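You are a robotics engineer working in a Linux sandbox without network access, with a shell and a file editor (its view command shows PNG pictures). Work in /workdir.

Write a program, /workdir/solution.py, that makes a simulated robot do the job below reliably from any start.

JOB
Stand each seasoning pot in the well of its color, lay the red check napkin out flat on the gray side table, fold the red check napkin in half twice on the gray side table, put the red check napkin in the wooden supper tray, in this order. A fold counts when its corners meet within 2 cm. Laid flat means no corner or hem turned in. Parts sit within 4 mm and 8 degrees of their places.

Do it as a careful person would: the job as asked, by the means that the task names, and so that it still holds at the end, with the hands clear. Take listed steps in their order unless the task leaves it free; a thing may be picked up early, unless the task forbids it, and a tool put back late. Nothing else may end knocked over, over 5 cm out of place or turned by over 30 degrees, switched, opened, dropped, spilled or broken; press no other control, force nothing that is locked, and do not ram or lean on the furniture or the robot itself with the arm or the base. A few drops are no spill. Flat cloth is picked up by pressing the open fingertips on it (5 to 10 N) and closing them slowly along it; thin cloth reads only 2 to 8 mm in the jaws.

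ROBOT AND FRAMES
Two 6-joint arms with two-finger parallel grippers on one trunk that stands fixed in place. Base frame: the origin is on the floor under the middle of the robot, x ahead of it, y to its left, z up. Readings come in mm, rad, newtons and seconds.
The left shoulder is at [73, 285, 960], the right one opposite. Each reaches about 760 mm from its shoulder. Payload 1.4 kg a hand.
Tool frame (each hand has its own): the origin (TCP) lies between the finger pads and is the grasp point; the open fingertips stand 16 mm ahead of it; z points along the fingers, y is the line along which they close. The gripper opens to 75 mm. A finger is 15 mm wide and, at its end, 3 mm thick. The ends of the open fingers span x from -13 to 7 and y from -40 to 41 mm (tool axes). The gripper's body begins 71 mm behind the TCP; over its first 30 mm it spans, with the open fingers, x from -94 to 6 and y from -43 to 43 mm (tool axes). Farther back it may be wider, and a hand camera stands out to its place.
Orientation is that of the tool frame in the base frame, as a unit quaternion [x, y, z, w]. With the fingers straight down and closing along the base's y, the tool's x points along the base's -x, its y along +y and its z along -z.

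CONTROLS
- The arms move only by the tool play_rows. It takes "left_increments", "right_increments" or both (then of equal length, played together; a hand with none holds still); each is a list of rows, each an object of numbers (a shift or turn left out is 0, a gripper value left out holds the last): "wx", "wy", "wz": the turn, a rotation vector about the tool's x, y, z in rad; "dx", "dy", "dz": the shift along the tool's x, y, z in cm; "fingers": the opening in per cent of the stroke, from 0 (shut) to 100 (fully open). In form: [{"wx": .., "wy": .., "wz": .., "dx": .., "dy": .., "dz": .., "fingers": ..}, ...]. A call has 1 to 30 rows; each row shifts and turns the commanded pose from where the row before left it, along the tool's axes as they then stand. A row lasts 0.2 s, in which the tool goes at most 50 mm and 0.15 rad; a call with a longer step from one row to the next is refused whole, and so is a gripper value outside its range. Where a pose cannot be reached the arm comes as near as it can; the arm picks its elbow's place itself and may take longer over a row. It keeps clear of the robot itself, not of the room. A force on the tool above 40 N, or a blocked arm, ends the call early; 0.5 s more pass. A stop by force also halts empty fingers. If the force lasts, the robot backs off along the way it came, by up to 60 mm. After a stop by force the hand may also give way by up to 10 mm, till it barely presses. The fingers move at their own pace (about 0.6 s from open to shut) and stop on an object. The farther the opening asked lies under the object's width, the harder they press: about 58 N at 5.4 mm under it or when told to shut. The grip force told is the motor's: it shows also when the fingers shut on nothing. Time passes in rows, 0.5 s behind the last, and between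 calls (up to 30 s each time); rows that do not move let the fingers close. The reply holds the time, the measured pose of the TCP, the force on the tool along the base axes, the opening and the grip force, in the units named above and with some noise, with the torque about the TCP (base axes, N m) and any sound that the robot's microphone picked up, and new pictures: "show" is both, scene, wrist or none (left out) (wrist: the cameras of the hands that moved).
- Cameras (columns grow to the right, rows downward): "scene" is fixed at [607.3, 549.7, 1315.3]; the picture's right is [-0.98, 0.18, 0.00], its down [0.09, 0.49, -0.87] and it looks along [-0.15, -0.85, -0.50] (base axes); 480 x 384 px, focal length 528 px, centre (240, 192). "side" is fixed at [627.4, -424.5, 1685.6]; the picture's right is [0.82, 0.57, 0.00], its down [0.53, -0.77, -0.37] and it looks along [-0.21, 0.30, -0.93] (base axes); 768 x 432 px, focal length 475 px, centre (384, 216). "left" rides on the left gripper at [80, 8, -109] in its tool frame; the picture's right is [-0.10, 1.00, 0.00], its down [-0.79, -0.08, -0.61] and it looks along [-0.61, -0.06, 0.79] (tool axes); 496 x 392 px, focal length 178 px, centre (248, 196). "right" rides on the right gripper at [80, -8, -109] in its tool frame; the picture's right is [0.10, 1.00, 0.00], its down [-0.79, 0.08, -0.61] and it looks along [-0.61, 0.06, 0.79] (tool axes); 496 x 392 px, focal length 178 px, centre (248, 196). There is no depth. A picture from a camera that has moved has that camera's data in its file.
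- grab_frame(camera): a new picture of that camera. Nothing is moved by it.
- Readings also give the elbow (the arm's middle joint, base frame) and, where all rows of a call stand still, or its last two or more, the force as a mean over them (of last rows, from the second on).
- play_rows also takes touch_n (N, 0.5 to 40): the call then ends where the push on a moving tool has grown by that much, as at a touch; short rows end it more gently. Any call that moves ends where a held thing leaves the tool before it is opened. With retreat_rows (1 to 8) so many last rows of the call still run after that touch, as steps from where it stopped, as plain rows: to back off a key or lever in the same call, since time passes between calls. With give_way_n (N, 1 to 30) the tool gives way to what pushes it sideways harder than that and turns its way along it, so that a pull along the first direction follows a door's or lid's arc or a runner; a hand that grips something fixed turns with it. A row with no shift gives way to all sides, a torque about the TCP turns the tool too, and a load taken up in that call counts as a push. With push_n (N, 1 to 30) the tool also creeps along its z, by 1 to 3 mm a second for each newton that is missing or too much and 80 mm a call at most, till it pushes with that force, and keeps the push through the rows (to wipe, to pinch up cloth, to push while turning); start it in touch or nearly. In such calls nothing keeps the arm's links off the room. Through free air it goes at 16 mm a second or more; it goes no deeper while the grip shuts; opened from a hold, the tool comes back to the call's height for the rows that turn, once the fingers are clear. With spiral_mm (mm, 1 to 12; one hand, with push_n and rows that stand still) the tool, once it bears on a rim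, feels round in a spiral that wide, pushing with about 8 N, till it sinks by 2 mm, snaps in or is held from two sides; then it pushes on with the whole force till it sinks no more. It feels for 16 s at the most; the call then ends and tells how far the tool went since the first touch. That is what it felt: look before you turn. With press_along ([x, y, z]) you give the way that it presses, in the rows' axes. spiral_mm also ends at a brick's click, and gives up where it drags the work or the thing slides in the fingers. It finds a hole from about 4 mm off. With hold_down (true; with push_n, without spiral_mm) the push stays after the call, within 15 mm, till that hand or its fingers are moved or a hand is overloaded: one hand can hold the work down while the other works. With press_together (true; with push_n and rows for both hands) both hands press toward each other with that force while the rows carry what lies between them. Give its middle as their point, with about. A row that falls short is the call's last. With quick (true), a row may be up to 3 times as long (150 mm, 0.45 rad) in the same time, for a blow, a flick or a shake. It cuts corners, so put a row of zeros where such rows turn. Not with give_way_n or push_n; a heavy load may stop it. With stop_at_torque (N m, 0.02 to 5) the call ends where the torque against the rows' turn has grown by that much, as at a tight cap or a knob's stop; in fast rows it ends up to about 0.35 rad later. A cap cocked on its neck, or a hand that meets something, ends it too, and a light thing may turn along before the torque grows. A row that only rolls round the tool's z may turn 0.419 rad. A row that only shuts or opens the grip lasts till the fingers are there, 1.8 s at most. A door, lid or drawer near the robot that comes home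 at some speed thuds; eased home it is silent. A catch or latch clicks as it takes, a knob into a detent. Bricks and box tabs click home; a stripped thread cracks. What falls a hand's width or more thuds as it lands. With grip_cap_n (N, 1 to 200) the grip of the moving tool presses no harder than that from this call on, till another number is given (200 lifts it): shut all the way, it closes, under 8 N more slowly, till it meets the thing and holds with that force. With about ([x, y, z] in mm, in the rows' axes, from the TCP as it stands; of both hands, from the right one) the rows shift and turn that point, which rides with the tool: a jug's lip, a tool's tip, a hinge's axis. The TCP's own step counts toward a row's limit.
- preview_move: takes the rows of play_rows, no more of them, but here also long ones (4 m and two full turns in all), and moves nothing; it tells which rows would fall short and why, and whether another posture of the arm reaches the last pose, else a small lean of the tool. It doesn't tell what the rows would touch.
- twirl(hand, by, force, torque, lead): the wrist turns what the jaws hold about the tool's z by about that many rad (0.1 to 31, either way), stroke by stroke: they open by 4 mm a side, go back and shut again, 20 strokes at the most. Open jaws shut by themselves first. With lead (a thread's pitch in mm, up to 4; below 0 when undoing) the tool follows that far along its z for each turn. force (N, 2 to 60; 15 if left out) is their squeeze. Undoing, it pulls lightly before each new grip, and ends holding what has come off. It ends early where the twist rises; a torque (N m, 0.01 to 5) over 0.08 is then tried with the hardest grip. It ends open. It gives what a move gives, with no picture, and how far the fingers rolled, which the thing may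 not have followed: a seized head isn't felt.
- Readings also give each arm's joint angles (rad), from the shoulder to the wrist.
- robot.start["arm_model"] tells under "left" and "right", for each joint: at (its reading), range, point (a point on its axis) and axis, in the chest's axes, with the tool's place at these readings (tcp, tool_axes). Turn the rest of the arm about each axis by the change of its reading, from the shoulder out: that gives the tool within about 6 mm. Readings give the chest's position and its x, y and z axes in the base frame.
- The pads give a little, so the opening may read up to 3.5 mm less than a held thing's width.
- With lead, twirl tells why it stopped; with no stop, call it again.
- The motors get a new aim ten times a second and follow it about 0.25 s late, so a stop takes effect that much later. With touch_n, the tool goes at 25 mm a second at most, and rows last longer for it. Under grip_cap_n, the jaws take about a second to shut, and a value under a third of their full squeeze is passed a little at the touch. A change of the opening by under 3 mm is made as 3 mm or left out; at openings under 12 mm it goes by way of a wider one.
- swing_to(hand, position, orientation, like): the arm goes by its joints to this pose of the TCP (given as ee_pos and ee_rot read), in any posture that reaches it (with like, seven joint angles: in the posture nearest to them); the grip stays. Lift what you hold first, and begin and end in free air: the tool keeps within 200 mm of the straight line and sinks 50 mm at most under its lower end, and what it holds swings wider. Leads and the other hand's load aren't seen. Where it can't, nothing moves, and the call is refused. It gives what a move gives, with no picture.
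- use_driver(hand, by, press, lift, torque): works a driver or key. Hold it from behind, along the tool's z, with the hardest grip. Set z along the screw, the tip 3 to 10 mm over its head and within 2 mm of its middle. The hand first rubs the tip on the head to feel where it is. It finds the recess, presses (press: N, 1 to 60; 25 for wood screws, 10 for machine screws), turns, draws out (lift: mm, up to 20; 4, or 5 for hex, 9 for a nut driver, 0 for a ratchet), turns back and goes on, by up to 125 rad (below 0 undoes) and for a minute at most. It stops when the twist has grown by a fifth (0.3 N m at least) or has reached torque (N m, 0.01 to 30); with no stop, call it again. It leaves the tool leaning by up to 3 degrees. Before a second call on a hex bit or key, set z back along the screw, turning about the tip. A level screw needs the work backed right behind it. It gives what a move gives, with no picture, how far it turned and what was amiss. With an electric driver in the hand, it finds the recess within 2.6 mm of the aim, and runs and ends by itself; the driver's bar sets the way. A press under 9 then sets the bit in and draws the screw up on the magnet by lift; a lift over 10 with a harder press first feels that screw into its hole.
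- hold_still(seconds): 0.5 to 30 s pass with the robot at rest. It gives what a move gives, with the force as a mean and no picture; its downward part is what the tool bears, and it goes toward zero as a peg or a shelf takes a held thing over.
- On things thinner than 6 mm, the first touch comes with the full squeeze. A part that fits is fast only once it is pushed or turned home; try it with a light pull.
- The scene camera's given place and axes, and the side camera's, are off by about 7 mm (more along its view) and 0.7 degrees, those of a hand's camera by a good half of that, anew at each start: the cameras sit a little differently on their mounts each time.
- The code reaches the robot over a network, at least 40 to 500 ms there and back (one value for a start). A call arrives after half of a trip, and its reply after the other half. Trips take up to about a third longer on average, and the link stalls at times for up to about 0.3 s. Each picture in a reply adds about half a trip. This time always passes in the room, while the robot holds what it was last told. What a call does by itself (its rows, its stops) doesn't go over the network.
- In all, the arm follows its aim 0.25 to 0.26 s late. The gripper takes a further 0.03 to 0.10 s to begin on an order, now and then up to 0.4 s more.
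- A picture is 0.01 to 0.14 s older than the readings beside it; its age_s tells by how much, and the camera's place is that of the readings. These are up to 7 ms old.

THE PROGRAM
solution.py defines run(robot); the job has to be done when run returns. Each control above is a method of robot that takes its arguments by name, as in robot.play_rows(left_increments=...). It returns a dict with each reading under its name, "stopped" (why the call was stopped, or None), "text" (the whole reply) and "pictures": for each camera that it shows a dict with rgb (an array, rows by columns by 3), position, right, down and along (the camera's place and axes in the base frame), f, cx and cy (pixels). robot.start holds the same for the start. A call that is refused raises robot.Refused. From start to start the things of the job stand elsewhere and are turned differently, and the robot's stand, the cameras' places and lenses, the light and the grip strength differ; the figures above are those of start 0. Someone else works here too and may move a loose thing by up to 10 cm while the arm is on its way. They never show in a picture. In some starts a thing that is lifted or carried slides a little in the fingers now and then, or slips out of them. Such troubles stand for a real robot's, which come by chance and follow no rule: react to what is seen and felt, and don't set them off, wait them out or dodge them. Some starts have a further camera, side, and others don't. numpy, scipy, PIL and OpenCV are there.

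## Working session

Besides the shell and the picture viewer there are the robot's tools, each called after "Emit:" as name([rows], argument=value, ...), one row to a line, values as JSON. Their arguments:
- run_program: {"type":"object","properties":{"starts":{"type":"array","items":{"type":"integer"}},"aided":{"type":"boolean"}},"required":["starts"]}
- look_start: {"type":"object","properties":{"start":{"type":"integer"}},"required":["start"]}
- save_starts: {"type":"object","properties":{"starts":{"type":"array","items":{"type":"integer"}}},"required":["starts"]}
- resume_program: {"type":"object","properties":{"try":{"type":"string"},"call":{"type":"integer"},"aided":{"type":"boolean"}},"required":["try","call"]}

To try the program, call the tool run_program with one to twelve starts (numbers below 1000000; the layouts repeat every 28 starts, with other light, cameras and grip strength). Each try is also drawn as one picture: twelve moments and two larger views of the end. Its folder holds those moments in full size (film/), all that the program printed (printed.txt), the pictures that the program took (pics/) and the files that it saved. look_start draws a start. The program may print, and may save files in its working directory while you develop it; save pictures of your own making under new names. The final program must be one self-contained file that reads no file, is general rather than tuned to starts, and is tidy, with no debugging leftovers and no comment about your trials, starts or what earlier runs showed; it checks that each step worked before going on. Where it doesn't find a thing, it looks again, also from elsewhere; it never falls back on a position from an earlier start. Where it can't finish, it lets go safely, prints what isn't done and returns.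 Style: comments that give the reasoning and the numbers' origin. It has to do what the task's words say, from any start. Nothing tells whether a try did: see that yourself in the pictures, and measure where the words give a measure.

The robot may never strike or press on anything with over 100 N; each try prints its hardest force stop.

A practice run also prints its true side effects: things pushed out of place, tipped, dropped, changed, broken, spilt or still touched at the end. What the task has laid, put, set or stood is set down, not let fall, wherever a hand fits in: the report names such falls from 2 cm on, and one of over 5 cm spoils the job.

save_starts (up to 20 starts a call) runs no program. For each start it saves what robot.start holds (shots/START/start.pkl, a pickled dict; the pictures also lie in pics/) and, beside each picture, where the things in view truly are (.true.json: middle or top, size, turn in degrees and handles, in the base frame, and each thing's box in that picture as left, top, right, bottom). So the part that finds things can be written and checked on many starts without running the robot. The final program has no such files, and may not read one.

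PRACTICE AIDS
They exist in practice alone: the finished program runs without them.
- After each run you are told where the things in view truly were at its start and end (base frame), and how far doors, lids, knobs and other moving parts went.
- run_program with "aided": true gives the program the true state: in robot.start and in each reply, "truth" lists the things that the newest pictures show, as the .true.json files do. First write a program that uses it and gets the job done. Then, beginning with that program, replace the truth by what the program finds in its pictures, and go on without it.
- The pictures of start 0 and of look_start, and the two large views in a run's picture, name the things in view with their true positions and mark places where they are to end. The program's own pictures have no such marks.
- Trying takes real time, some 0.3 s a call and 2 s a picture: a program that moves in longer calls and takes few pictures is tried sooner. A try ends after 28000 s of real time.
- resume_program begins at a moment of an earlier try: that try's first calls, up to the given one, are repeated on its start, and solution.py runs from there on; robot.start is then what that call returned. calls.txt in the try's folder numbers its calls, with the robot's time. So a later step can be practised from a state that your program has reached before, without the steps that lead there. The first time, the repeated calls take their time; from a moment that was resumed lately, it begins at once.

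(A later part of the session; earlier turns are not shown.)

View /workdir/v.png

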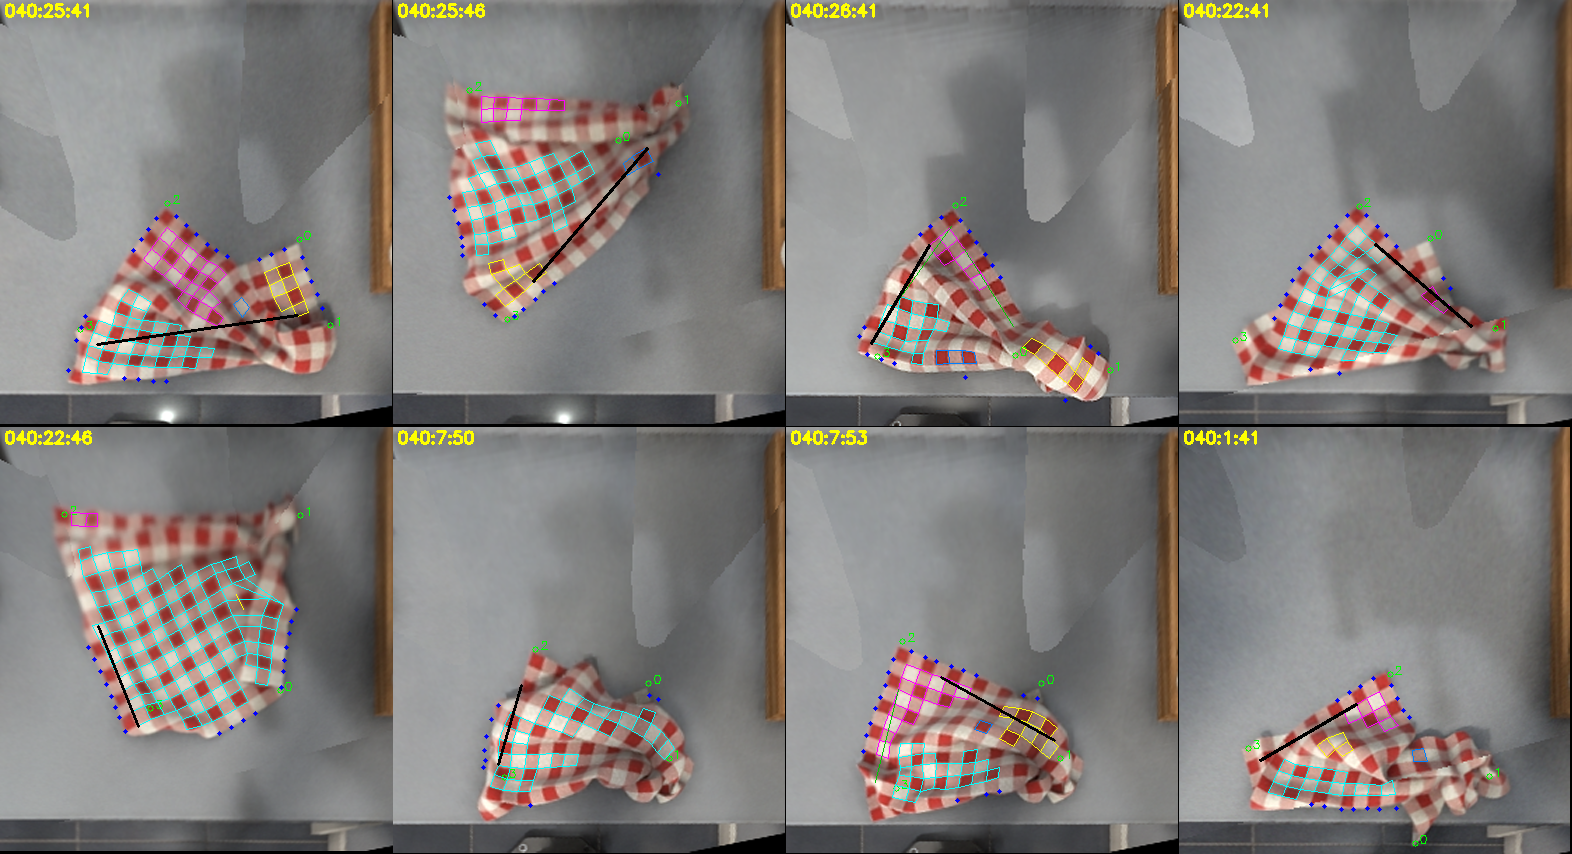

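```bash
cd /workdir; wc -l src/*.py dev/*.py; cat src/10_geometry.py src/20_view.py
```

```text
   193 src/10_geometry.py
   101 src/20_view.py
   229 src/30_calib.py
   208 src/40_rig.py
   167 src/50_potsight.py
   182 src/55_pots.py
   135 src/60_clothsight.py
   182 src/70_clothmoves.py
   166 src/75_spread.py
    52 dev/base0.py
     3 dev/build.py
    61 dev/calfit.py
    43 dev/calmodel.py
    23 dev/caps.py
    65 dev/cloth0.py
   199 dev/cloth1.py
    76 dev/cloth2.py
    21 dev/cloth3.py
    52 dev/devtools.py
    14 dev/e1.py
    14 dev/e10.py
    15 dev/e11.py
    13 dev/e12.py
    22 dev/e13.py
    15 dev/e14.py
    12 dev/e15.py
    14 dev/e16.py
    18 dev/e17.py
     6 dev/e18.py
    10 dev/e19.py
    15 dev/e2.py
    14 dev/e20.py
    15 dev/e3.py
    18 dev/e4.py
     8 dev/e5.py
     6 dev/e6.py
    13 dev/e7.py
    17 dev/e8.py
    20 dev/e9.py
    23 dev/heaps.py
    31 dev/kin.py
    20 dev/kin0.py
    27 dev/lat.py
    40 dev/lib.py
    15 dev/mont.py
    27 dev/ov.py
    61 dev/pots0.py
    23 dev/pv.py
    29 dev/states.py
     6 dev/t.py
     5 dev/t10.py
    23 dev/t11.py
     5 dev/t12.py
    14 dev/t13.py
    14 dev/t14.py
    21 dev/t15.py
    19 dev/t16.py
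    14 dev/t17.py
    14 dev/t18.py
    22 dev/t19.py
    28 dev/t2.py
    21 dev/t20.py
    19 dev/t21.py
    27 dev/t22.py
    28 dev/t23.py
    11 dev/t24.py
    18 dev/t25.py
    13 dev/t26.py
    18 dev/t27.py
    34 dev/t3.py
    28 dev/t4.py
    28 dev/t5.py
    19 dev/t6.py
    13 dev/t7.py
     4 dev/t8.py
    22 dev/t9.py
    49 dev/vis0.py
  3270 total
import cv2
import numpy as np
from scipy.spatial.transform import Rotation

# ---------------------------------------------------------------- dimensions
# All lengths are in mm. The sizes of the things were measured once, in pictures of them.
TABLE_Z = 740.0
TRAY_HALF = np.array([144.0, 114.0])   # outside; the wells are at the -x end
TRAY_RIM_Z, TRAY_FLOOR_Z, RING_Z = 764.0, 745.0, 762.0
BAY, BAY_HALF = np.array([27.0, 0, TRAY_FLOOR_Z]), np.array([109.0, 106.0])   # the compartment beside the wells
RING_RADIUS = 24.5
WELLS = np.array([[-111.2, (k - 1.5) * 54.33, RING_Z] for k in range(4)])
POT_RADIUS, POT_HEIGHT = 17.0, 57.0
# The tray stands in a corner of the room. In its frame: the wall behind it (x), the wall to its
# right (y), and the front, right side and top of boxes round other people's things and their leaning
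# card on the table's left.
WALLS = (164.0, -170.0)
NEIGHBOURS = ((-250, 513, 750), (-45, 522, 810), (-135, 598, 830), (-135, 690, 905), (50, 535, 1100))

# The arms, from robot.start["arm_model"]; its third joint is fixed and is left out.
SIDE = {"left": 1, "right": -1}
JOINT_MIN = np.array([-2.58, -1.535, 0.45, -1.535, 0.035, -2.059])   # 0.45: elbow nearly straight
JOINT_MAX = np.array([2.58, 2.059, 3.054, 1.535, 3.106, 2.059])
UPPER_ARM, FOREARM, WRIST_LINK = 264.0, np.array([245.0, 0, 60]), 74.0
WRIST_TO_TCP = np.array([-44.0, 0, -166.3])
DOWN = np.diag([-1.0, 1, -1])          # fingers straight down, closing along y
UP = np.array([0.0, 0, 1])
OTHER = {"left": "right", "right": "left"}
TRUNK_X, TRUNK_Z = 150.0, 1030.0       # a hand behind and below these meets the robot's trunk


class Trouble(Exception):
    """A step cannot be done as planned."""


# ------------------------------------------------------------------ geometry
def rot(v):
    return cv2.Rodrigues(np.asarray(v, float))[0]


def rotvec(R):
    return Rotation.from_matrix(R).as_rotvec()


def rot_x(a):
    return rot([a, 0, 0])


def rot_y(a):
    return rot([0, a, 0])


def rot_z(a):
    return rot([0, 0, a])


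def unit(v):
    v = np.asarray(v, float)
    return v / (np.linalg.norm(v, axis=-1, keepdims=True) + 1e-9)


def ramp(x, zero, one):
    return np.clip((x - zero) / (one - zero), 0, 1)


def at(xy, z):
    return np.array([xy[0], xy[1], z], float)


def wrap(degrees):
    return (degrees + 180) % 360 - 180


def towards(degrees):
    return np.array([np.cos(np.radians(degrees)), np.sin(np.radians(degrees)), 0])


def bearing(d):
    return np.degrees(np.arctan2(d[1], d[0]))


def aim(heading, lean=0.0):
    """Tool orientation with a level closing line: the fingers lean from straight down
    towards `heading` (both in degrees), and the camera is on the side they lean away from."""
    return rot_z(np.radians(heading)) @ rot_y(-np.radians(lean)) @ DOWN


def arm_base(hand):
    return np.array([60.0, 300.0 * SIDE[hand], 960.0])


def outward(hand, point):
    return unit(at(point - arm_base(hand), 0))


def forward(hand, q):
    """TCP position and orientation, and the places of shoulder, elbow and the two wrist joints."""
    s = -SIDE[hand]
    R = rot_z(s * q[0])
    joints = [arm_base(hand) + 20 * R[:, 0]]
    for turn, link in ((q[1], UPPER_ARM * UP), (q[2] - np.pi / 2, FOREARM),
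                       (q[3] - np.pi / 2, -WRIST_LINK * UP)):
        R = R @ rot_y(turn)
        joints.append(joints[-1] + R @ link)
    R = R @ rot_x(-s * (q[4] - np.pi / 2)) @ rot_z(-s * q[5])
    return joints[-1] + R @ WRIST_TO_TCP, R @ DOWN, np.array(joints)


def posture(hand, p, R):
    """Joint angles of the elbow-up posture, which are NaN where the arm is too short, and the
    places of the elbow and the two wrist joints. Here and below, poses may be stacked."""
    s = -SIDE[hand]
    M = R @ DOWN
    palm = p - M @ WRIST_TO_TCP
    x, y, z = np.moveaxis(palm - arm_base(hand), -1, 0)
    out = unit(np.stack([x, y, 0 * x], -1))
    along, across = (np.einsum("...i,...ij->j...", axis, M) for axis in (out, np.cross(UP, out)))
    pitch = np.arctan2(along[2], M[..., 2, 2])
    r, z = np.hypot(x, y) - 20 + WRIST_LINK * np.sin(pitch), z + WRIST_LINK * np.cos(pitch)
    a, b, c = UPPER_ARM, np.linalg.norm(FOREARM), np.hypot(r, z)
    shoulder = np.arctan2(r, z) - np.arccos(np.clip((a * a + c * c - b * b) / (2 * a * c), -1, 1))
    elbow = np.arccos(np.clip((c * c - a * a - b * b) / (2 * a * b), -1, 1)) + np.arctan2(FOREARM[2], FOREARM[0])
    q = np.stack([s * np.arctan2(y, x), shoulder, elbow, pitch - shoulder - elbow + np.pi,
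                  np.pi / 2 + s * np.arcsin(np.clip(across[2], -1, 1)), -s * np.arctan2(across[0], across[1])], -1)

    def link(length, angle):
        return length * (np.sin(angle)[..., None] * out + np.cos(angle)[..., None] * UP)

    places = arm_base(hand) + 20 * out + link(UPPER_ARM, shoulder), palm + link(WRIST_LINK, pitch), palm
    return np.where(((50 < c) & (c < a + b))[..., None], q, np.nan), places


def inverse(hand, p, R):
    q = posture(hand, p, R)[0]
    return None if np.isnan(q[0]) else q


HOME_JOINTS = inverse("right", np.array([290.0, -285, 980]), DOWN)


def between(a, b, t):
    """The pose at fraction t of the straight way from pose a to pose b."""
    return a[0] + t * (b[0] - a[0]), a[1] @ rot(t * rotvec(a[1].T @ b[1]))


def finger_hull(sign, opening):
    """Corners of one wedge-shaped finger in the tool frame."""
    half = opening / 2
    return np.array([[7, half, 16], [7, half + 3, 16], [-13, half, 16], [-13, half + 3, 16],
                     [7, half, -65], [7, half + 29, -58], [-94, half, -71],
                     [-94, half + 7, -71]]) * [1, sign, 1]


HAND_BODY = np.array([[x, y, z] for x, z in ((-94, -68), (8, -68), (0, -130)) for y in (-56, 56)], float)


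FINGER_POINTS = 32


def carried(pose, points):
    """Points of the tool frame in the base frame."""
    return pose[0][..., None, :] + points @ np.swapaxes(pose[1], -1, -2)


def hand_points(hand, pose, opening):
    """Points that outline the fingers (the first FINGER_POINTS their ends), the body, the camera and the wrist."""
    hulls = np.array([finger_hull(1, opening), finger_hull(-1, opening)])
    fingers = (hulls[:, :4] + np.linspace(0, 1, 9)[:, None, None, None] * (hulls[:, 4:] - hulls[:, :4])).reshape(-1, 3)
    rail = [[-96, y, -54] for y in (-45, -15, 15, 45)]
    camera = [[x, y + 8 * SIDE[hand], z] for x, z in ((70, -85), (108, -110), (85, -150)) for y in (-25, 0, 25)]
    # A motor stands out from the wrist by 95 mm, away from the shoulder.
    palm = pose[0] - pose[1] @ DOWN @ WRIST_TO_TCP
    out = unit((palm - arm_base(hand)) * [1, 1, 0])
    motor = [palm + x * out + y * np.cross(UP, out) for x, y in ((95, -30), (95, 30), (0, -45), (0, 45))]
    return np.concatenate([carried(pose, np.vstack([fingers, HAND_BODY, rail, camera])), np.stack(motor, -2)], -2)


def arm_balls(hand, pose):
    """Balls (rows of x, y, z, radius) that enclose the fingers, the hand's body, its camera, the wrist
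    and the forearm, with the margin that the robot itself keeps between its arms."""
    elbow, wrist, palm = posture(hand, *pose)[1]
    parts = np.array([[-3, 0, 0, 24], [-22, 0, -32, 44], [-66, 24, -78, 46], [-66, -24, -78, 46], [-20, 24, -85, 46],
                      [-20, -24, -85, 46], [-44, 0, -150, 58], [82, 8 * SIDE[hand], -115, 46]], float)
    motor = palm + 62 * unit((palm - arm_base(hand)) * [1, 1, 0])
    links = np.stack([motor] + [wrist + t * (elbow - wrist) for t in (0, 0.25, 0.5, 0.75, 1)], -2)
    centres = np.concatenate([carried(pose, parts[:, :3]), links], -2)
    return np.concatenate([centres, 0 * centres[..., :1] + np.r_[parts[:, 3], [46] * 6][:, None]], -1)


def gap_between(a, b):
    """The least gap between two sets of balls; leading axes are broadcast."""
    a, b = a[..., :, None, :], b[..., None, :, :]
    return (np.linalg.norm(a[..., :3] - b[..., :3], axis=-1) - a[..., 3] - b[..., 3]).min((-1, -2))


# ------------------------------------------------------------------ pictures
def sample(image, uv):
    """Bilinear look-up at picture points of any shape; zero outside the picture."""
    flat = np.clip(np.asarray(uv, np.float32).reshape(-1, 2) - 0.5, -1e4, 1e4)
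    padded = np.zeros((-(-max(len(flat), 1) // 1000) * 1000, 2), np.float32)
    padded[:len(flat)] = flat
    values = cv2.remap(image, padded.reshape(-1, 1000, 2), None, cv2.INTER_LINEAR)
    return values.reshape((-1,) + image.shape[2:])[:len(flat)].reshape(np.shape(uv)[:-1] + image.shape[2:])


def project(camera, points):
    p, R, f, centre = camera
    d = (np.asarray(points, float) - p) @ R
    return centre + f * d[..., :2] / np.maximum(d[..., 2:], 1e-3)


def chroma(image):
    """log(R/G) and log(G/B): colour that does not depend on how brightly a thing is lit."""
    log = np.log(np.maximum(image, 1))
    return log[..., 0] - log[..., 1], log[..., 1] - log[..., 2]


class View:
    """One picture, white-balanced, with the readings that belong to it."""

    def __init__(self, name, picture, reading):
        self.name = name
        image = picture["rgb"].astype(np.float32) + 4
        u, v = chroma(image)
        # The table and the walls are gray and fill most of every picture.
        gray = (abs(u) < 0.25) & (abs(v) < 0.25) & (image[..., 1] > 55)
        if gray.sum() > 500:
            image *= np.exp([-np.median(u[gray]), 0, np.median(v[gray])]).astype(np.float32)
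        self.image = image
        u, v = chroma(cv2.GaussianBlur(image, (0, 0), 0.7))
        # The tray's wood has u about 0.4 and v about 0.6; red things have v near 0.
        self.wood = (ramp(v, 0.22, 0.36) * ramp(u, 0.08, 0.2) * ramp(u - v, 0.3, 0.12)).astype(np.float32)
        axes = np.array([picture["right"], picture["down"], picture["along"]], float).T
        self.told = (np.array(picture["position"], float), Rotation.from_matrix(axes).as_matrix(),
                     picture["f"], np.array([picture["cx"], picture["cy"]]))
        self.camera = self.told
        self.free = np.ones(image.shape[:2], np.float32)
        if name in SIDE:
            self.joints = np.delete(reading[name + "_joint angles"], 2)
            self.read = read_pose(reading, name)
            self.tool = self.read
            self.opening = reading[name + "_gripper_width"]

    def project(self, points):
        return project(self.camera, points)

    def on_plane(self, uv, z):
        p, R, f, centre = self.camera
        uv = (np.asarray(uv, float) - centre) / f
        ray = np.concatenate([uv, np.ones(uv.shape[:-1] + (1,))], -1) @ R.T
        return p + ray * (z - p[2]) / np.minimum(ray[..., 2:], -1e-3)

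    def hide(self, points, margin=3):
        """Mark the outline of a convex body as not to be looked at."""
        p, R = self.camera[:2]
        if np.all((points - p) @ R[:, 2] > 5):
            hull = cv2.convexHull(np.clip(self.project(points), -5e3, 5e3).astype(np.int32))
            cv2.fillConvexPoly(self.free, hull, 0)
            cv2.polylines(self.free, [hull], True, 0, 2 * margin)

    def hide_hand(self, tool, opening, margin=3):
        p, R = tool
        for part in (finger_hull(1, opening), finger_hull(-1, opening), HAND_BODY):
            self.hide(p + part @ R.T, margin)

    def normals(self, points, tangents, inward):
        """Where edge points show, and the edges' normals in the picture, on the side of `inward`."""
        uv = self.project(points)
        t = unit(self.project(points + tangents) - uv)
        n = np.c_[-t[:, 1], t[:, 0]]
        return uv, n * np.sign(((self.project(points + inward) - uv) * n).sum(1))[:, None]

    def edges(self, inside, uv, n, reach):
        """Search along normals for the step from a region (`inside`, 0 to 1, behind the normal)
        to anything else. Returns the sub-pixel places and which were found."""
        s = np.arange(-reach - 2, reach + 2.01, 0.5)
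        line = uv[:, None] + s[None, :, None] * n[:, None]
        colour, region, free = sample(self.image, line), sample(inside, line), sample(self.free, line) > 0.99
        i = np.arange(4, len(s) - 4)
        step = np.linalg.norm(colour[:, i + 1] - colour[:, i - 1], axis=2) / (colour[:, i].mean(2) + 20)
        score = (step * np.maximum(region[:, i - 4], region[:, i - 3])
                 * (1 - np.minimum(region[:, i + 4], region[:, i + 3]))
                 * free[:, i - 4] * free[:, i + 4] * np.exp(-0.5 * (s[i] / reach) ** 2))
        k = i[score.argmax(1)]
        # The edge lies where the colour has gone half of the way from one side to the other.
        piece = colour[np.arange(len(uv))[:, None], k[:, None] + np.arange(-3, 4)]
        change = piece[:, -1] - piece[:, 0]
        gone = ((piece - piece[:, :1]) * change[:, None]).sum(2) / ((change ** 2).sum(1)[:, None] + 1e-6)
        offset = s[k] + 1.25 - 0.5 * np.clip(gone[:, 1:-1], 0, 1).sum(1)
        return uv + offset[:, None] * n, score.max(1) > 0.04


def read_pose(reading, hand):
    return np.array(reading[hand + "_ee_pos"], float), Rotation.from_quat(reading[hand + "_ee_rot"]).as_matrix()
```

```bash
cd /workdir; cat src/60_clothsight.py src/70_clothmoves.py
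```

```text
# ---------------------------------------------------------- seeing the napkin
CHECK, CHECKS = 14.8, 20   # the napkin has 20 by 20 checks: red where two stripes cross, pink on one, white on none


def disc(pixels):
    return cv2.getStructuringElement(cv2.MORPH_ELLIPSE, (pixels, pixels))


class Sight:
    """A level region seen from above. Raised cloth is displaced differently in each view,
    so the one that shows most of the napkin is used wherever it can be."""

    def __init__(self, views, low, high, z):
        planes = [Map(view, low, high, z, 1.5) for view in views]
        self.plane, self.xy = planes[0], planes[0].xy
        merit = np.array([cv2.erode(plane.seen, disc(5)) / (1 + (plane.lean(self.xy) ** 2).sum(2)) for plane in planes])
        merit[np.argmax([m[plane.features[..., 1] > 0.3].sum() for m, plane in zip(merit, planes)])] *= 1.5
        best = merit.argmax(0)[None, ..., None]
        self.rgb = np.take_along_axis(np.array([plane.rgb for plane in planes]), best, 0)[0]
        self.seen = (merit.max(0) > 0).astype(np.float32)
        u, v = chroma(cv2.GaussianBlur(self.rgb, (0, 0), 0.7))
        tinted = (u > 0.22) & (v < 0.28) & (self.seen > 0)   # wood is yellower
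        closed = cv2.morphologyEx(np.pad(tinted, 20).astype(np.uint8), cv2.MORPH_CLOSE, disc(19))[20:-20, 20:-20]
        count, labels, stats, _ = cv2.connectedComponentsWithStats(cv2.morphologyEx(closed, cv2.MORPH_OPEN, disc(5)))
        self.cloth = (labels == 1 + stats[1:, 4].argmax() if count > 1 else labels > 0).astype(np.float32)
        self.points = self.xy[self.cloth > 0]
        self.area = len(self.points) * 1.5 ** 2
        # The number of stripes at each point. Red has u near 1.3, and pink a third of that.
        red = np.percentile(u[self.cloth > 0], 88) if self.area else 1.3
        self.stripes = (np.interp(u / red, [0.06, 0.33, 0.9], [0, 1, 2]) * tinted.any() * (v < 0.35) * self.seen).astype(np.float32)

    def read(self, layer, xy):
        return self.plane.read(layer, np.asarray(xy)[..., :2])

    def outline(self, point, along, out):
        """Points of the napkin's outline from `point` on, 5 mm apart, until it turns off by 35 degrees."""
        offsets = [0.0] * 5
        for s in range(5, 300, 5):
            across = offsets[-1] + np.arange(-12, 13)
            inside = self.read(self.cloth, point + s * along + across[:, None] * out) > 0.5
            offset = across[0] + inside.sum()
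            if not inside[:3].all() or inside[-3:].any() or abs(offset - offsets[-5]) > 17:
                break
            offsets.append(offset)
        return point + 5 * np.arange(len(offsets) - 4)[:, None] * along + np.array(offsets[4:])[:, None] * out


def junctions(sight):
    """Places where a red, a white and two pink checks meet, and the direction to the red one."""
    step = sight.plane.step
    grid = np.mgrid[-7:8, -7:8].transpose(1, 2, 0) * step
    window = (np.linalg.norm(grid, axis=2) < 10.6).astype(np.float32)
    window /= window.sum()
    level = sight.stripes - 1
    angles = np.arange(0, 360, 10)
    misfit = []
    for angle in angles:
        pattern = np.tanh(grid @ rot_z(np.radians(angle - 45))[:2, :2] / 2.5).mean(2).astype(np.float32)
        misfit.append((window * pattern ** 2).sum() - 2 * cv2.filter2D(level, -1, window * pattern))
    misfit = np.array(misfit) + cv2.filter2D(level ** 2, -1, window)
    least = misfit.min(0)
    i, j = np.nonzero((least < 0.14) & (least == cv2.erode(least, disc(11))))
    # Places and directions between the samples come from weighted means round each minimum.
    weight = np.exp(-misfit / 0.03).astype(np.float32)
    sums = [cv2.blur(layer, (5, 5))[i, j] for layer in
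            (weight.sum(0), weight.sum(0)[..., None] * sight.xy, np.tensordot(weight, circle(36), (0, 0)))]
    places, reds = sums[1] / sums[0][:, None], unit(sums[2])
    # At a hem the table passes for a white check, but not for a pink one.
    across = 8 * reds[:, ::-1] * [-1, 1]
    true = np.minimum(sight.read(sight.stripes, places + across), sight.read(sight.stripes, places - across)) > 0.45
    return places[true], reds[true]


STEPS = np.array([[1, 0], [0, 1], [-1, 0], [0, -1]])


def linked(places, reds):
    """Which junctions are neighbours. Only the sides of whole checks count, so that a link
    does not jump from one layer of cloth to another that happens to lie alike."""
    way = places[None] - places[:, None]
    along = unit(way)
    slant = (along * reds[:, None]).sum(2)
    mirrored = reds[:, None] - 2 * slant[..., None] * along   # a neighbour's red check is the mirror image
    links = ((abs(np.linalg.norm(way, axis=2) - CHECK) < 4.5) & (abs(abs(slant) - 0.69) < 0.23)
             & ((mirrored * reds[None]).sum(2) > 0.9))
    links = (links & links.T).astype(np.float32)
    diagonal = (links @ links == 2) & ~np.eye(len(places), dtype=bool)
    return (links > 0) & (diagonal.astype(np.float32) @ links > 0)


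class Patch:
    """A piece of the napkin whose checks can be followed without a break. `nodes` holds, for each
    junction's column and row, its place and the directions of rising columns and rows there.
    `hems` holds, for each of the STEPS, the junctions in the last line before a hem."""

    def __init__(self, sight, places, reds, links, seed, taken):
        self.nodes = {}
        queue = [((0, 0), seed)]
        for index, k in queue:
            if index not in self.nodes and not taken[k]:
                axes = rot_z(np.radians(bearing(reds[k]) - bearing((-1.0) ** np.array(index))))[:2, :2].T
                self.nodes[index], taken[k] = (places[k], axes), True
                queue += [(tuple(index + STEPS[(STEPS @ axes @ (places[j] - places[k])).argmax()]), j)
                          for j in np.flatnonzero(links[k])]
        self.hems = []
        for out in STEPS:
            last = [index for index in self.nodes if tuple(index + out) not in self.nodes
                    and abs(self.hem_depth(sight, index, out) - CHECK) < 4.5]
            lines = [out @ index for index in last]
            self.hems.append([index for index in last if out @ index == max(lines, key=lines.count)])

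    def hem_depth(self, sight, index, out):
        """How far beyond a junction, in the grid's direction `out`, the checks end on the bare table; or 0."""
        place, axes = self.nodes[index]
        red = (-1.0) ** np.array(index)   # towards the stripes
        along = (red * (out == 0)) @ axes
        depths = np.arange(3, 28.0)
        lines = place + depths[:, None, None] * (out @ axes) + CHECK / 2 * np.array([[-1], [0.7], [1], [1.3]]) * along
        stripes = sight.read(sight.stripes, lines)
        plain, striped, level = stripes[:, 0], stripes[:, 1:].mean(1), 1 + (red @ out > 0)
        if (sight.read(sight.seen, lines).min() < 0.9 or max(striped[-7:].mean(), plain[-7:].mean()) > 0.25
                or abs(striped[:7].mean() - level) > 0.5 or abs(plain[:7].mean() - level + 1) > 0.45):
            return 0
        return depths[3] + (striped[3:] > 0.4 * striped[2:7].mean()).sum() - 0.5


def patches(sight):
    """All patches, the largest first."""
    places, reds = junctions(sight)
    links = linked(places, reds)
    taken = ~links.any(1)
    found = [Patch(sight, places, reds, links, seed, taken) for seed in np.argsort(-links.sum(1)) if not taken[seed]]
    return sorted(found, key=lambda patch: -len(patch.nodes))


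# ------------------------------------------------------------- handling cloth
TIP = np.array([6.0, 0, 16])   # the end of the fingers' edge that touches first when the hand leans
CLOTH_Z = TABLE_Z + 3
# The orientations a hand may take, as heading, lean and tilt in the frame of the cloth it holds.
# The ridge that a pinch raises runs along that frame's x at the headings 0 and 180.
ANGLE_GRID = np.mgrid[-180:180:15, 4:69:8, -45:46:15].reshape(3, -1).T
TURNS = np.array([aim(heading, lean) @ rot_x(np.radians(tilt)) for heading, lean, tilt in ANGLE_GRID])
BARRED = 1e4   # the cost of what cannot be done


def degrees_between(A, B):
    """The angles between all orientations of one stack and all of another."""
    return np.degrees(np.arccos(np.clip((A.reshape(-1, 9) @ B.reshape(-1, 9).T - 1) / 2, -1, 1)))


def tip(rig, hand):
    p, R = rig.tool(hand)
    return p + R @ TIP


def tip_pose(point, R):
    return point - R @ TIP, R


class Station:
    """A point on the way of one or both hands: where their fingertips are, how the cloth between
    the fingers is turned, how much it matters that they don't twist it, and which hands
    have to bear on the table with both fingertips."""

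    def __init__(self, tips, frame, care=1.0, level=()):
        self.tips, self.frame, self.care, self.level = tips, frame, care, level

    def choices(self, rig, hand, opening):
        """The orientations that the arm reaches and that have room, and their costs."""
        k = np.flatnonzero((ANGLE_GRID[:, 2] == 0) | (hand not in self.level))
        p, R = tip_pose(self.tips[hand], self.frame @ TURNS[k])
        q = posture(hand, p - rig.cal.shift(hand, R), R)[0] - rig.cal.joint_error(hand, HOME_JOINTS)
        reached = np.minimum(q - JOINT_MIN, JOINT_MAX - q).min(1) > 0.06
        k, elbow = k[reached], q[reached, 2]
        pose = tip_pose(self.tips[hand], self.frame @ TURNS[k])
        gap = np.minimum(rig.clearance(hand, pose, opening), over_work(rig, hand_points(hand, pose, opening)))
        twist, _, tilt = np.degrees(np.arcsin(TURNS[k, :, 1].T.clip(-1, 1)))
        cost = (self.care * ((twist / 20) ** 2 + (tilt / 35) ** 2) + ((ANGLE_GRID[k, 1] - 12) / 30) ** 2
                + 4 * ramp(elbow, 0.85, 0.55) + 4 * ramp(gap, 16, 4))
        return pose[1][gap > 4], cost[gap > 4]


def over_work(rig, points):
    """The least gap between a hand's points and the tray's walls or, but for the fingers, the table."""
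    u, v, z = np.moveaxis(within(rig.cal.tray, points), -1, 0)
    outside = np.maximum(abs(u) - TRAY_HALF[0], abs(v) - TRAY_HALF[1])
    inside = np.minimum(BAY_HALF[0] - abs(u - BAY[0]), BAY_HALF[1] - abs(v))
    return np.minimum(np.max([outside, inside, z - TRAY_RIM_Z], 0).min(-1), z[..., FINGER_POINTS:].min(-1) - CLOTH_Z)


def plan_way(rig, stations, opening, held=False):
    """Poses for each hand at all stations, and their cost; None if there is no such way.
    With `held`, the way goes on from the hands' present orientations.

    Each hand's cheapest chain of orientations is found by dynamic programming. The hands take
    turns at it, each keeping clear of the other's last chain."""
    choices = {}
    for i in np.argsort([not station.level for station in stations], kind="stable"):
        for hand in stations[i].tips:
            choices[hand, i] = stations[i].choices(rig, hand, opening)
            if not len(choices[hand, i][0]):
                return None
    balls = {(hand, i): arm_balls(hand, tip_pose(stations[i].tips[hand], R)) for (hand, i), (R, _) in choices.items()}
    hands, chosen, costs = list(stations[-1].tips), {}, {}
    for hand in hands * len(hands):
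        total, before, back = np.zeros(1), rig.goal(hand)[1][None] if held else None, {}
        for i in [i for i, station in enumerate(stations) if hand in station.tips]:
            R, cost = choices[hand, i]
            other = OTHER[hand], i
            if other in balls:
                # At first the other hand is only known to need room round its fingertips.
                gap = gap_between(balls[hand, i], balls[other][chosen[other]] if other in chosen
                                  else balls[other][0, :1] + [0, 0, 30, 15])
                cost = cost + 2 * ramp(gap, 15, 0) + np.maximum(-gap, 0) + BARRED * (gap < -6)
            turn = np.zeros((1, len(R))) if before is None else degrees_between(before, R)
            ways = total[:, None] + (turn / 25) ** 2 + BARRED * (turn > 55)
            back[i], total, before = ways.argmin(0), ways.min(0) + cost, R
        k, costs[hand] = total.argmin(), total.min()
        for i in reversed(back):
            chosen[hand, i], k = k, back[i][k]
    if max(costs.values()) > BARRED:
        return None
    return sum(costs.values()), [{hand: tip_pose(point, choices[hand, i][0][chosen[hand, i]])
                                  for hand, point in station.tips.items()} for i, station in enumerate(stations)]


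def taking(tips, frame, care):
    """The stations for pinching these points, one hand after the other: above and on its point.
    The hand that holds already may lean aside."""
    stations, holding = [], {}
    for hand, point in tips.items():
        stations += [Station({**holding, hand: point + 85 * UP}, frame, 0.3 * care),
                     Station({**holding, hand: point}, frame, 2 * care, [hand])]
        holding[hand] = point + 10 * UP
    return stations


def follow(rig, way, step=20):
    """Go through these poses. If the cloth slips from one hand, the other still has to set it down."""
    while way:
        stopped = rig.move({hand: [poses[hand] for poses in way] for hand in way[0]}, step=step)
        if not stopped:
            return
        if "left the tool" not in stopped:
            raise Trouble(stopped)
        far = [sum(np.linalg.norm(rig.tool(hand)[0] - poses[hand][0]) for hand in poses) for poses in way]
        way = way[min(np.argmin(far) + 1, len(way) - 1):]


def press_way(hand, point, R):
    """Leaning fingers skid outwards under a push straight down; a push that leans back as much doesn't."""
    out = outward(hand, point)
    return unit(-UP - out * np.tan(0.8 * np.arcsin(R[:, 2] @ out)))


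def press_cloth(rig, hand, rows, newtons):
    R = rig.tool(hand)[1]
    way = press_way(hand, tip(rig, hand), R)
    rig.play({hand: rows}, push_n=-newtons * way[2], press_along=(way @ R).tolist())


def holds_cloth(rig, hand):
    return rig.opening(hand) > 0.4   # empty fingers read 0, one thickness about 1


def pinch(rig, hand, pose, opening, newtons=6.0):
    """From above, press the open fingertips on the cloth, shut them and lift a little. True if they hold it."""
    point, R = pose[0] + pose[1] @ TIP, pose[1]
    way = press_way(hand, point, R)
    near = tip_pose(point + 5 * way / way[2], R)
    for harder in (0, 3):
        rig.go({hand: [(near[0] + 25 * UP, R)]}, opening=opening + 3 * harder)
        rig.go({hand: [near]}, step=12)
        rig.settle(hand, near, 1.5)
        press_cloth(rig, hand, [{}] * 5, newtons + harder)
        LOG('   pressed', hand, within(rig.room, point)[:2], ANGLES(R), tip(rig, hand) - point)
        strokes = np.linspace(rig.opening(hand) / 0.75, 0, int(opening / 11) + 1)[1:]
        press_cloth(rig, hand, [{"fingers": min(f, 100)} for f in strokes], newtons + harder)
        rig.move({hand: [tip_pose(tip(rig, hand) + 8 * UP, R)]}, step=10)
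        LOG('   pinched', tip(rig, hand) - point, 'w', rig.opening(hand), 't', rig.reading['t'])
        if holds_cloth(rig, hand):
            return True
    return False


def take(rig, way, opening):
    """Pinch as planned by `taking`. If one hand fails, both let go. Returns the rest of the way, or None."""
    hands = list(way[-1])
    for i, hand in enumerate(hands):
        above, on = way[2 * i:2 * i + 2]
        if i:
            follow(rig, [{hands[0]: on[hands[0]]}])
        rig.travel(hand, above[hand], opening=opening)
        if not pinch(rig, hand, on[hand], opening):
            rig.grip({hand: opening for hand in on})
            withdraw(rig, hands[i::-1])
            return None
    return way[2 * len(hands):]


def unpinch(rig, hand, opening, away):
    """The pinch in reverse, which irons its ridge out. The finger towards `away` does all the moving."""
    R = rig.tool(hand)[1]
    press_cloth(rig, hand, [{}] * 4, 5)
    step = 0.1 * opening / 2 / 3 * np.sign(R[:, 1] @ away)
    press_cloth(rig, hand, [{"fingers": f, "dy": step} for f in np.linspace(0, opening / 0.75, 4)[1:]], 5)


def withdraw(rig, hands):
    """Draw open fingers back along themselves, and up."""
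    rig.go({hand: [(p - 25 * R[:, 2] + 10 * UP, R)] for hand in hands for p, R in [rig.tool(hand)]}, step=20)
    for hand in hands:
        p, R = rig.goal(hand)
        ups = [(at(p - back * outward(hand, p), max(p[2], 835)), R) for back in (0, 25, 60, -25)]
        rig.go({hand: [max(ups, key=lambda up: min(rig.slack(hand, up), rig.clearance(hand, up) / 50, 0.2))]}, step=30)
```

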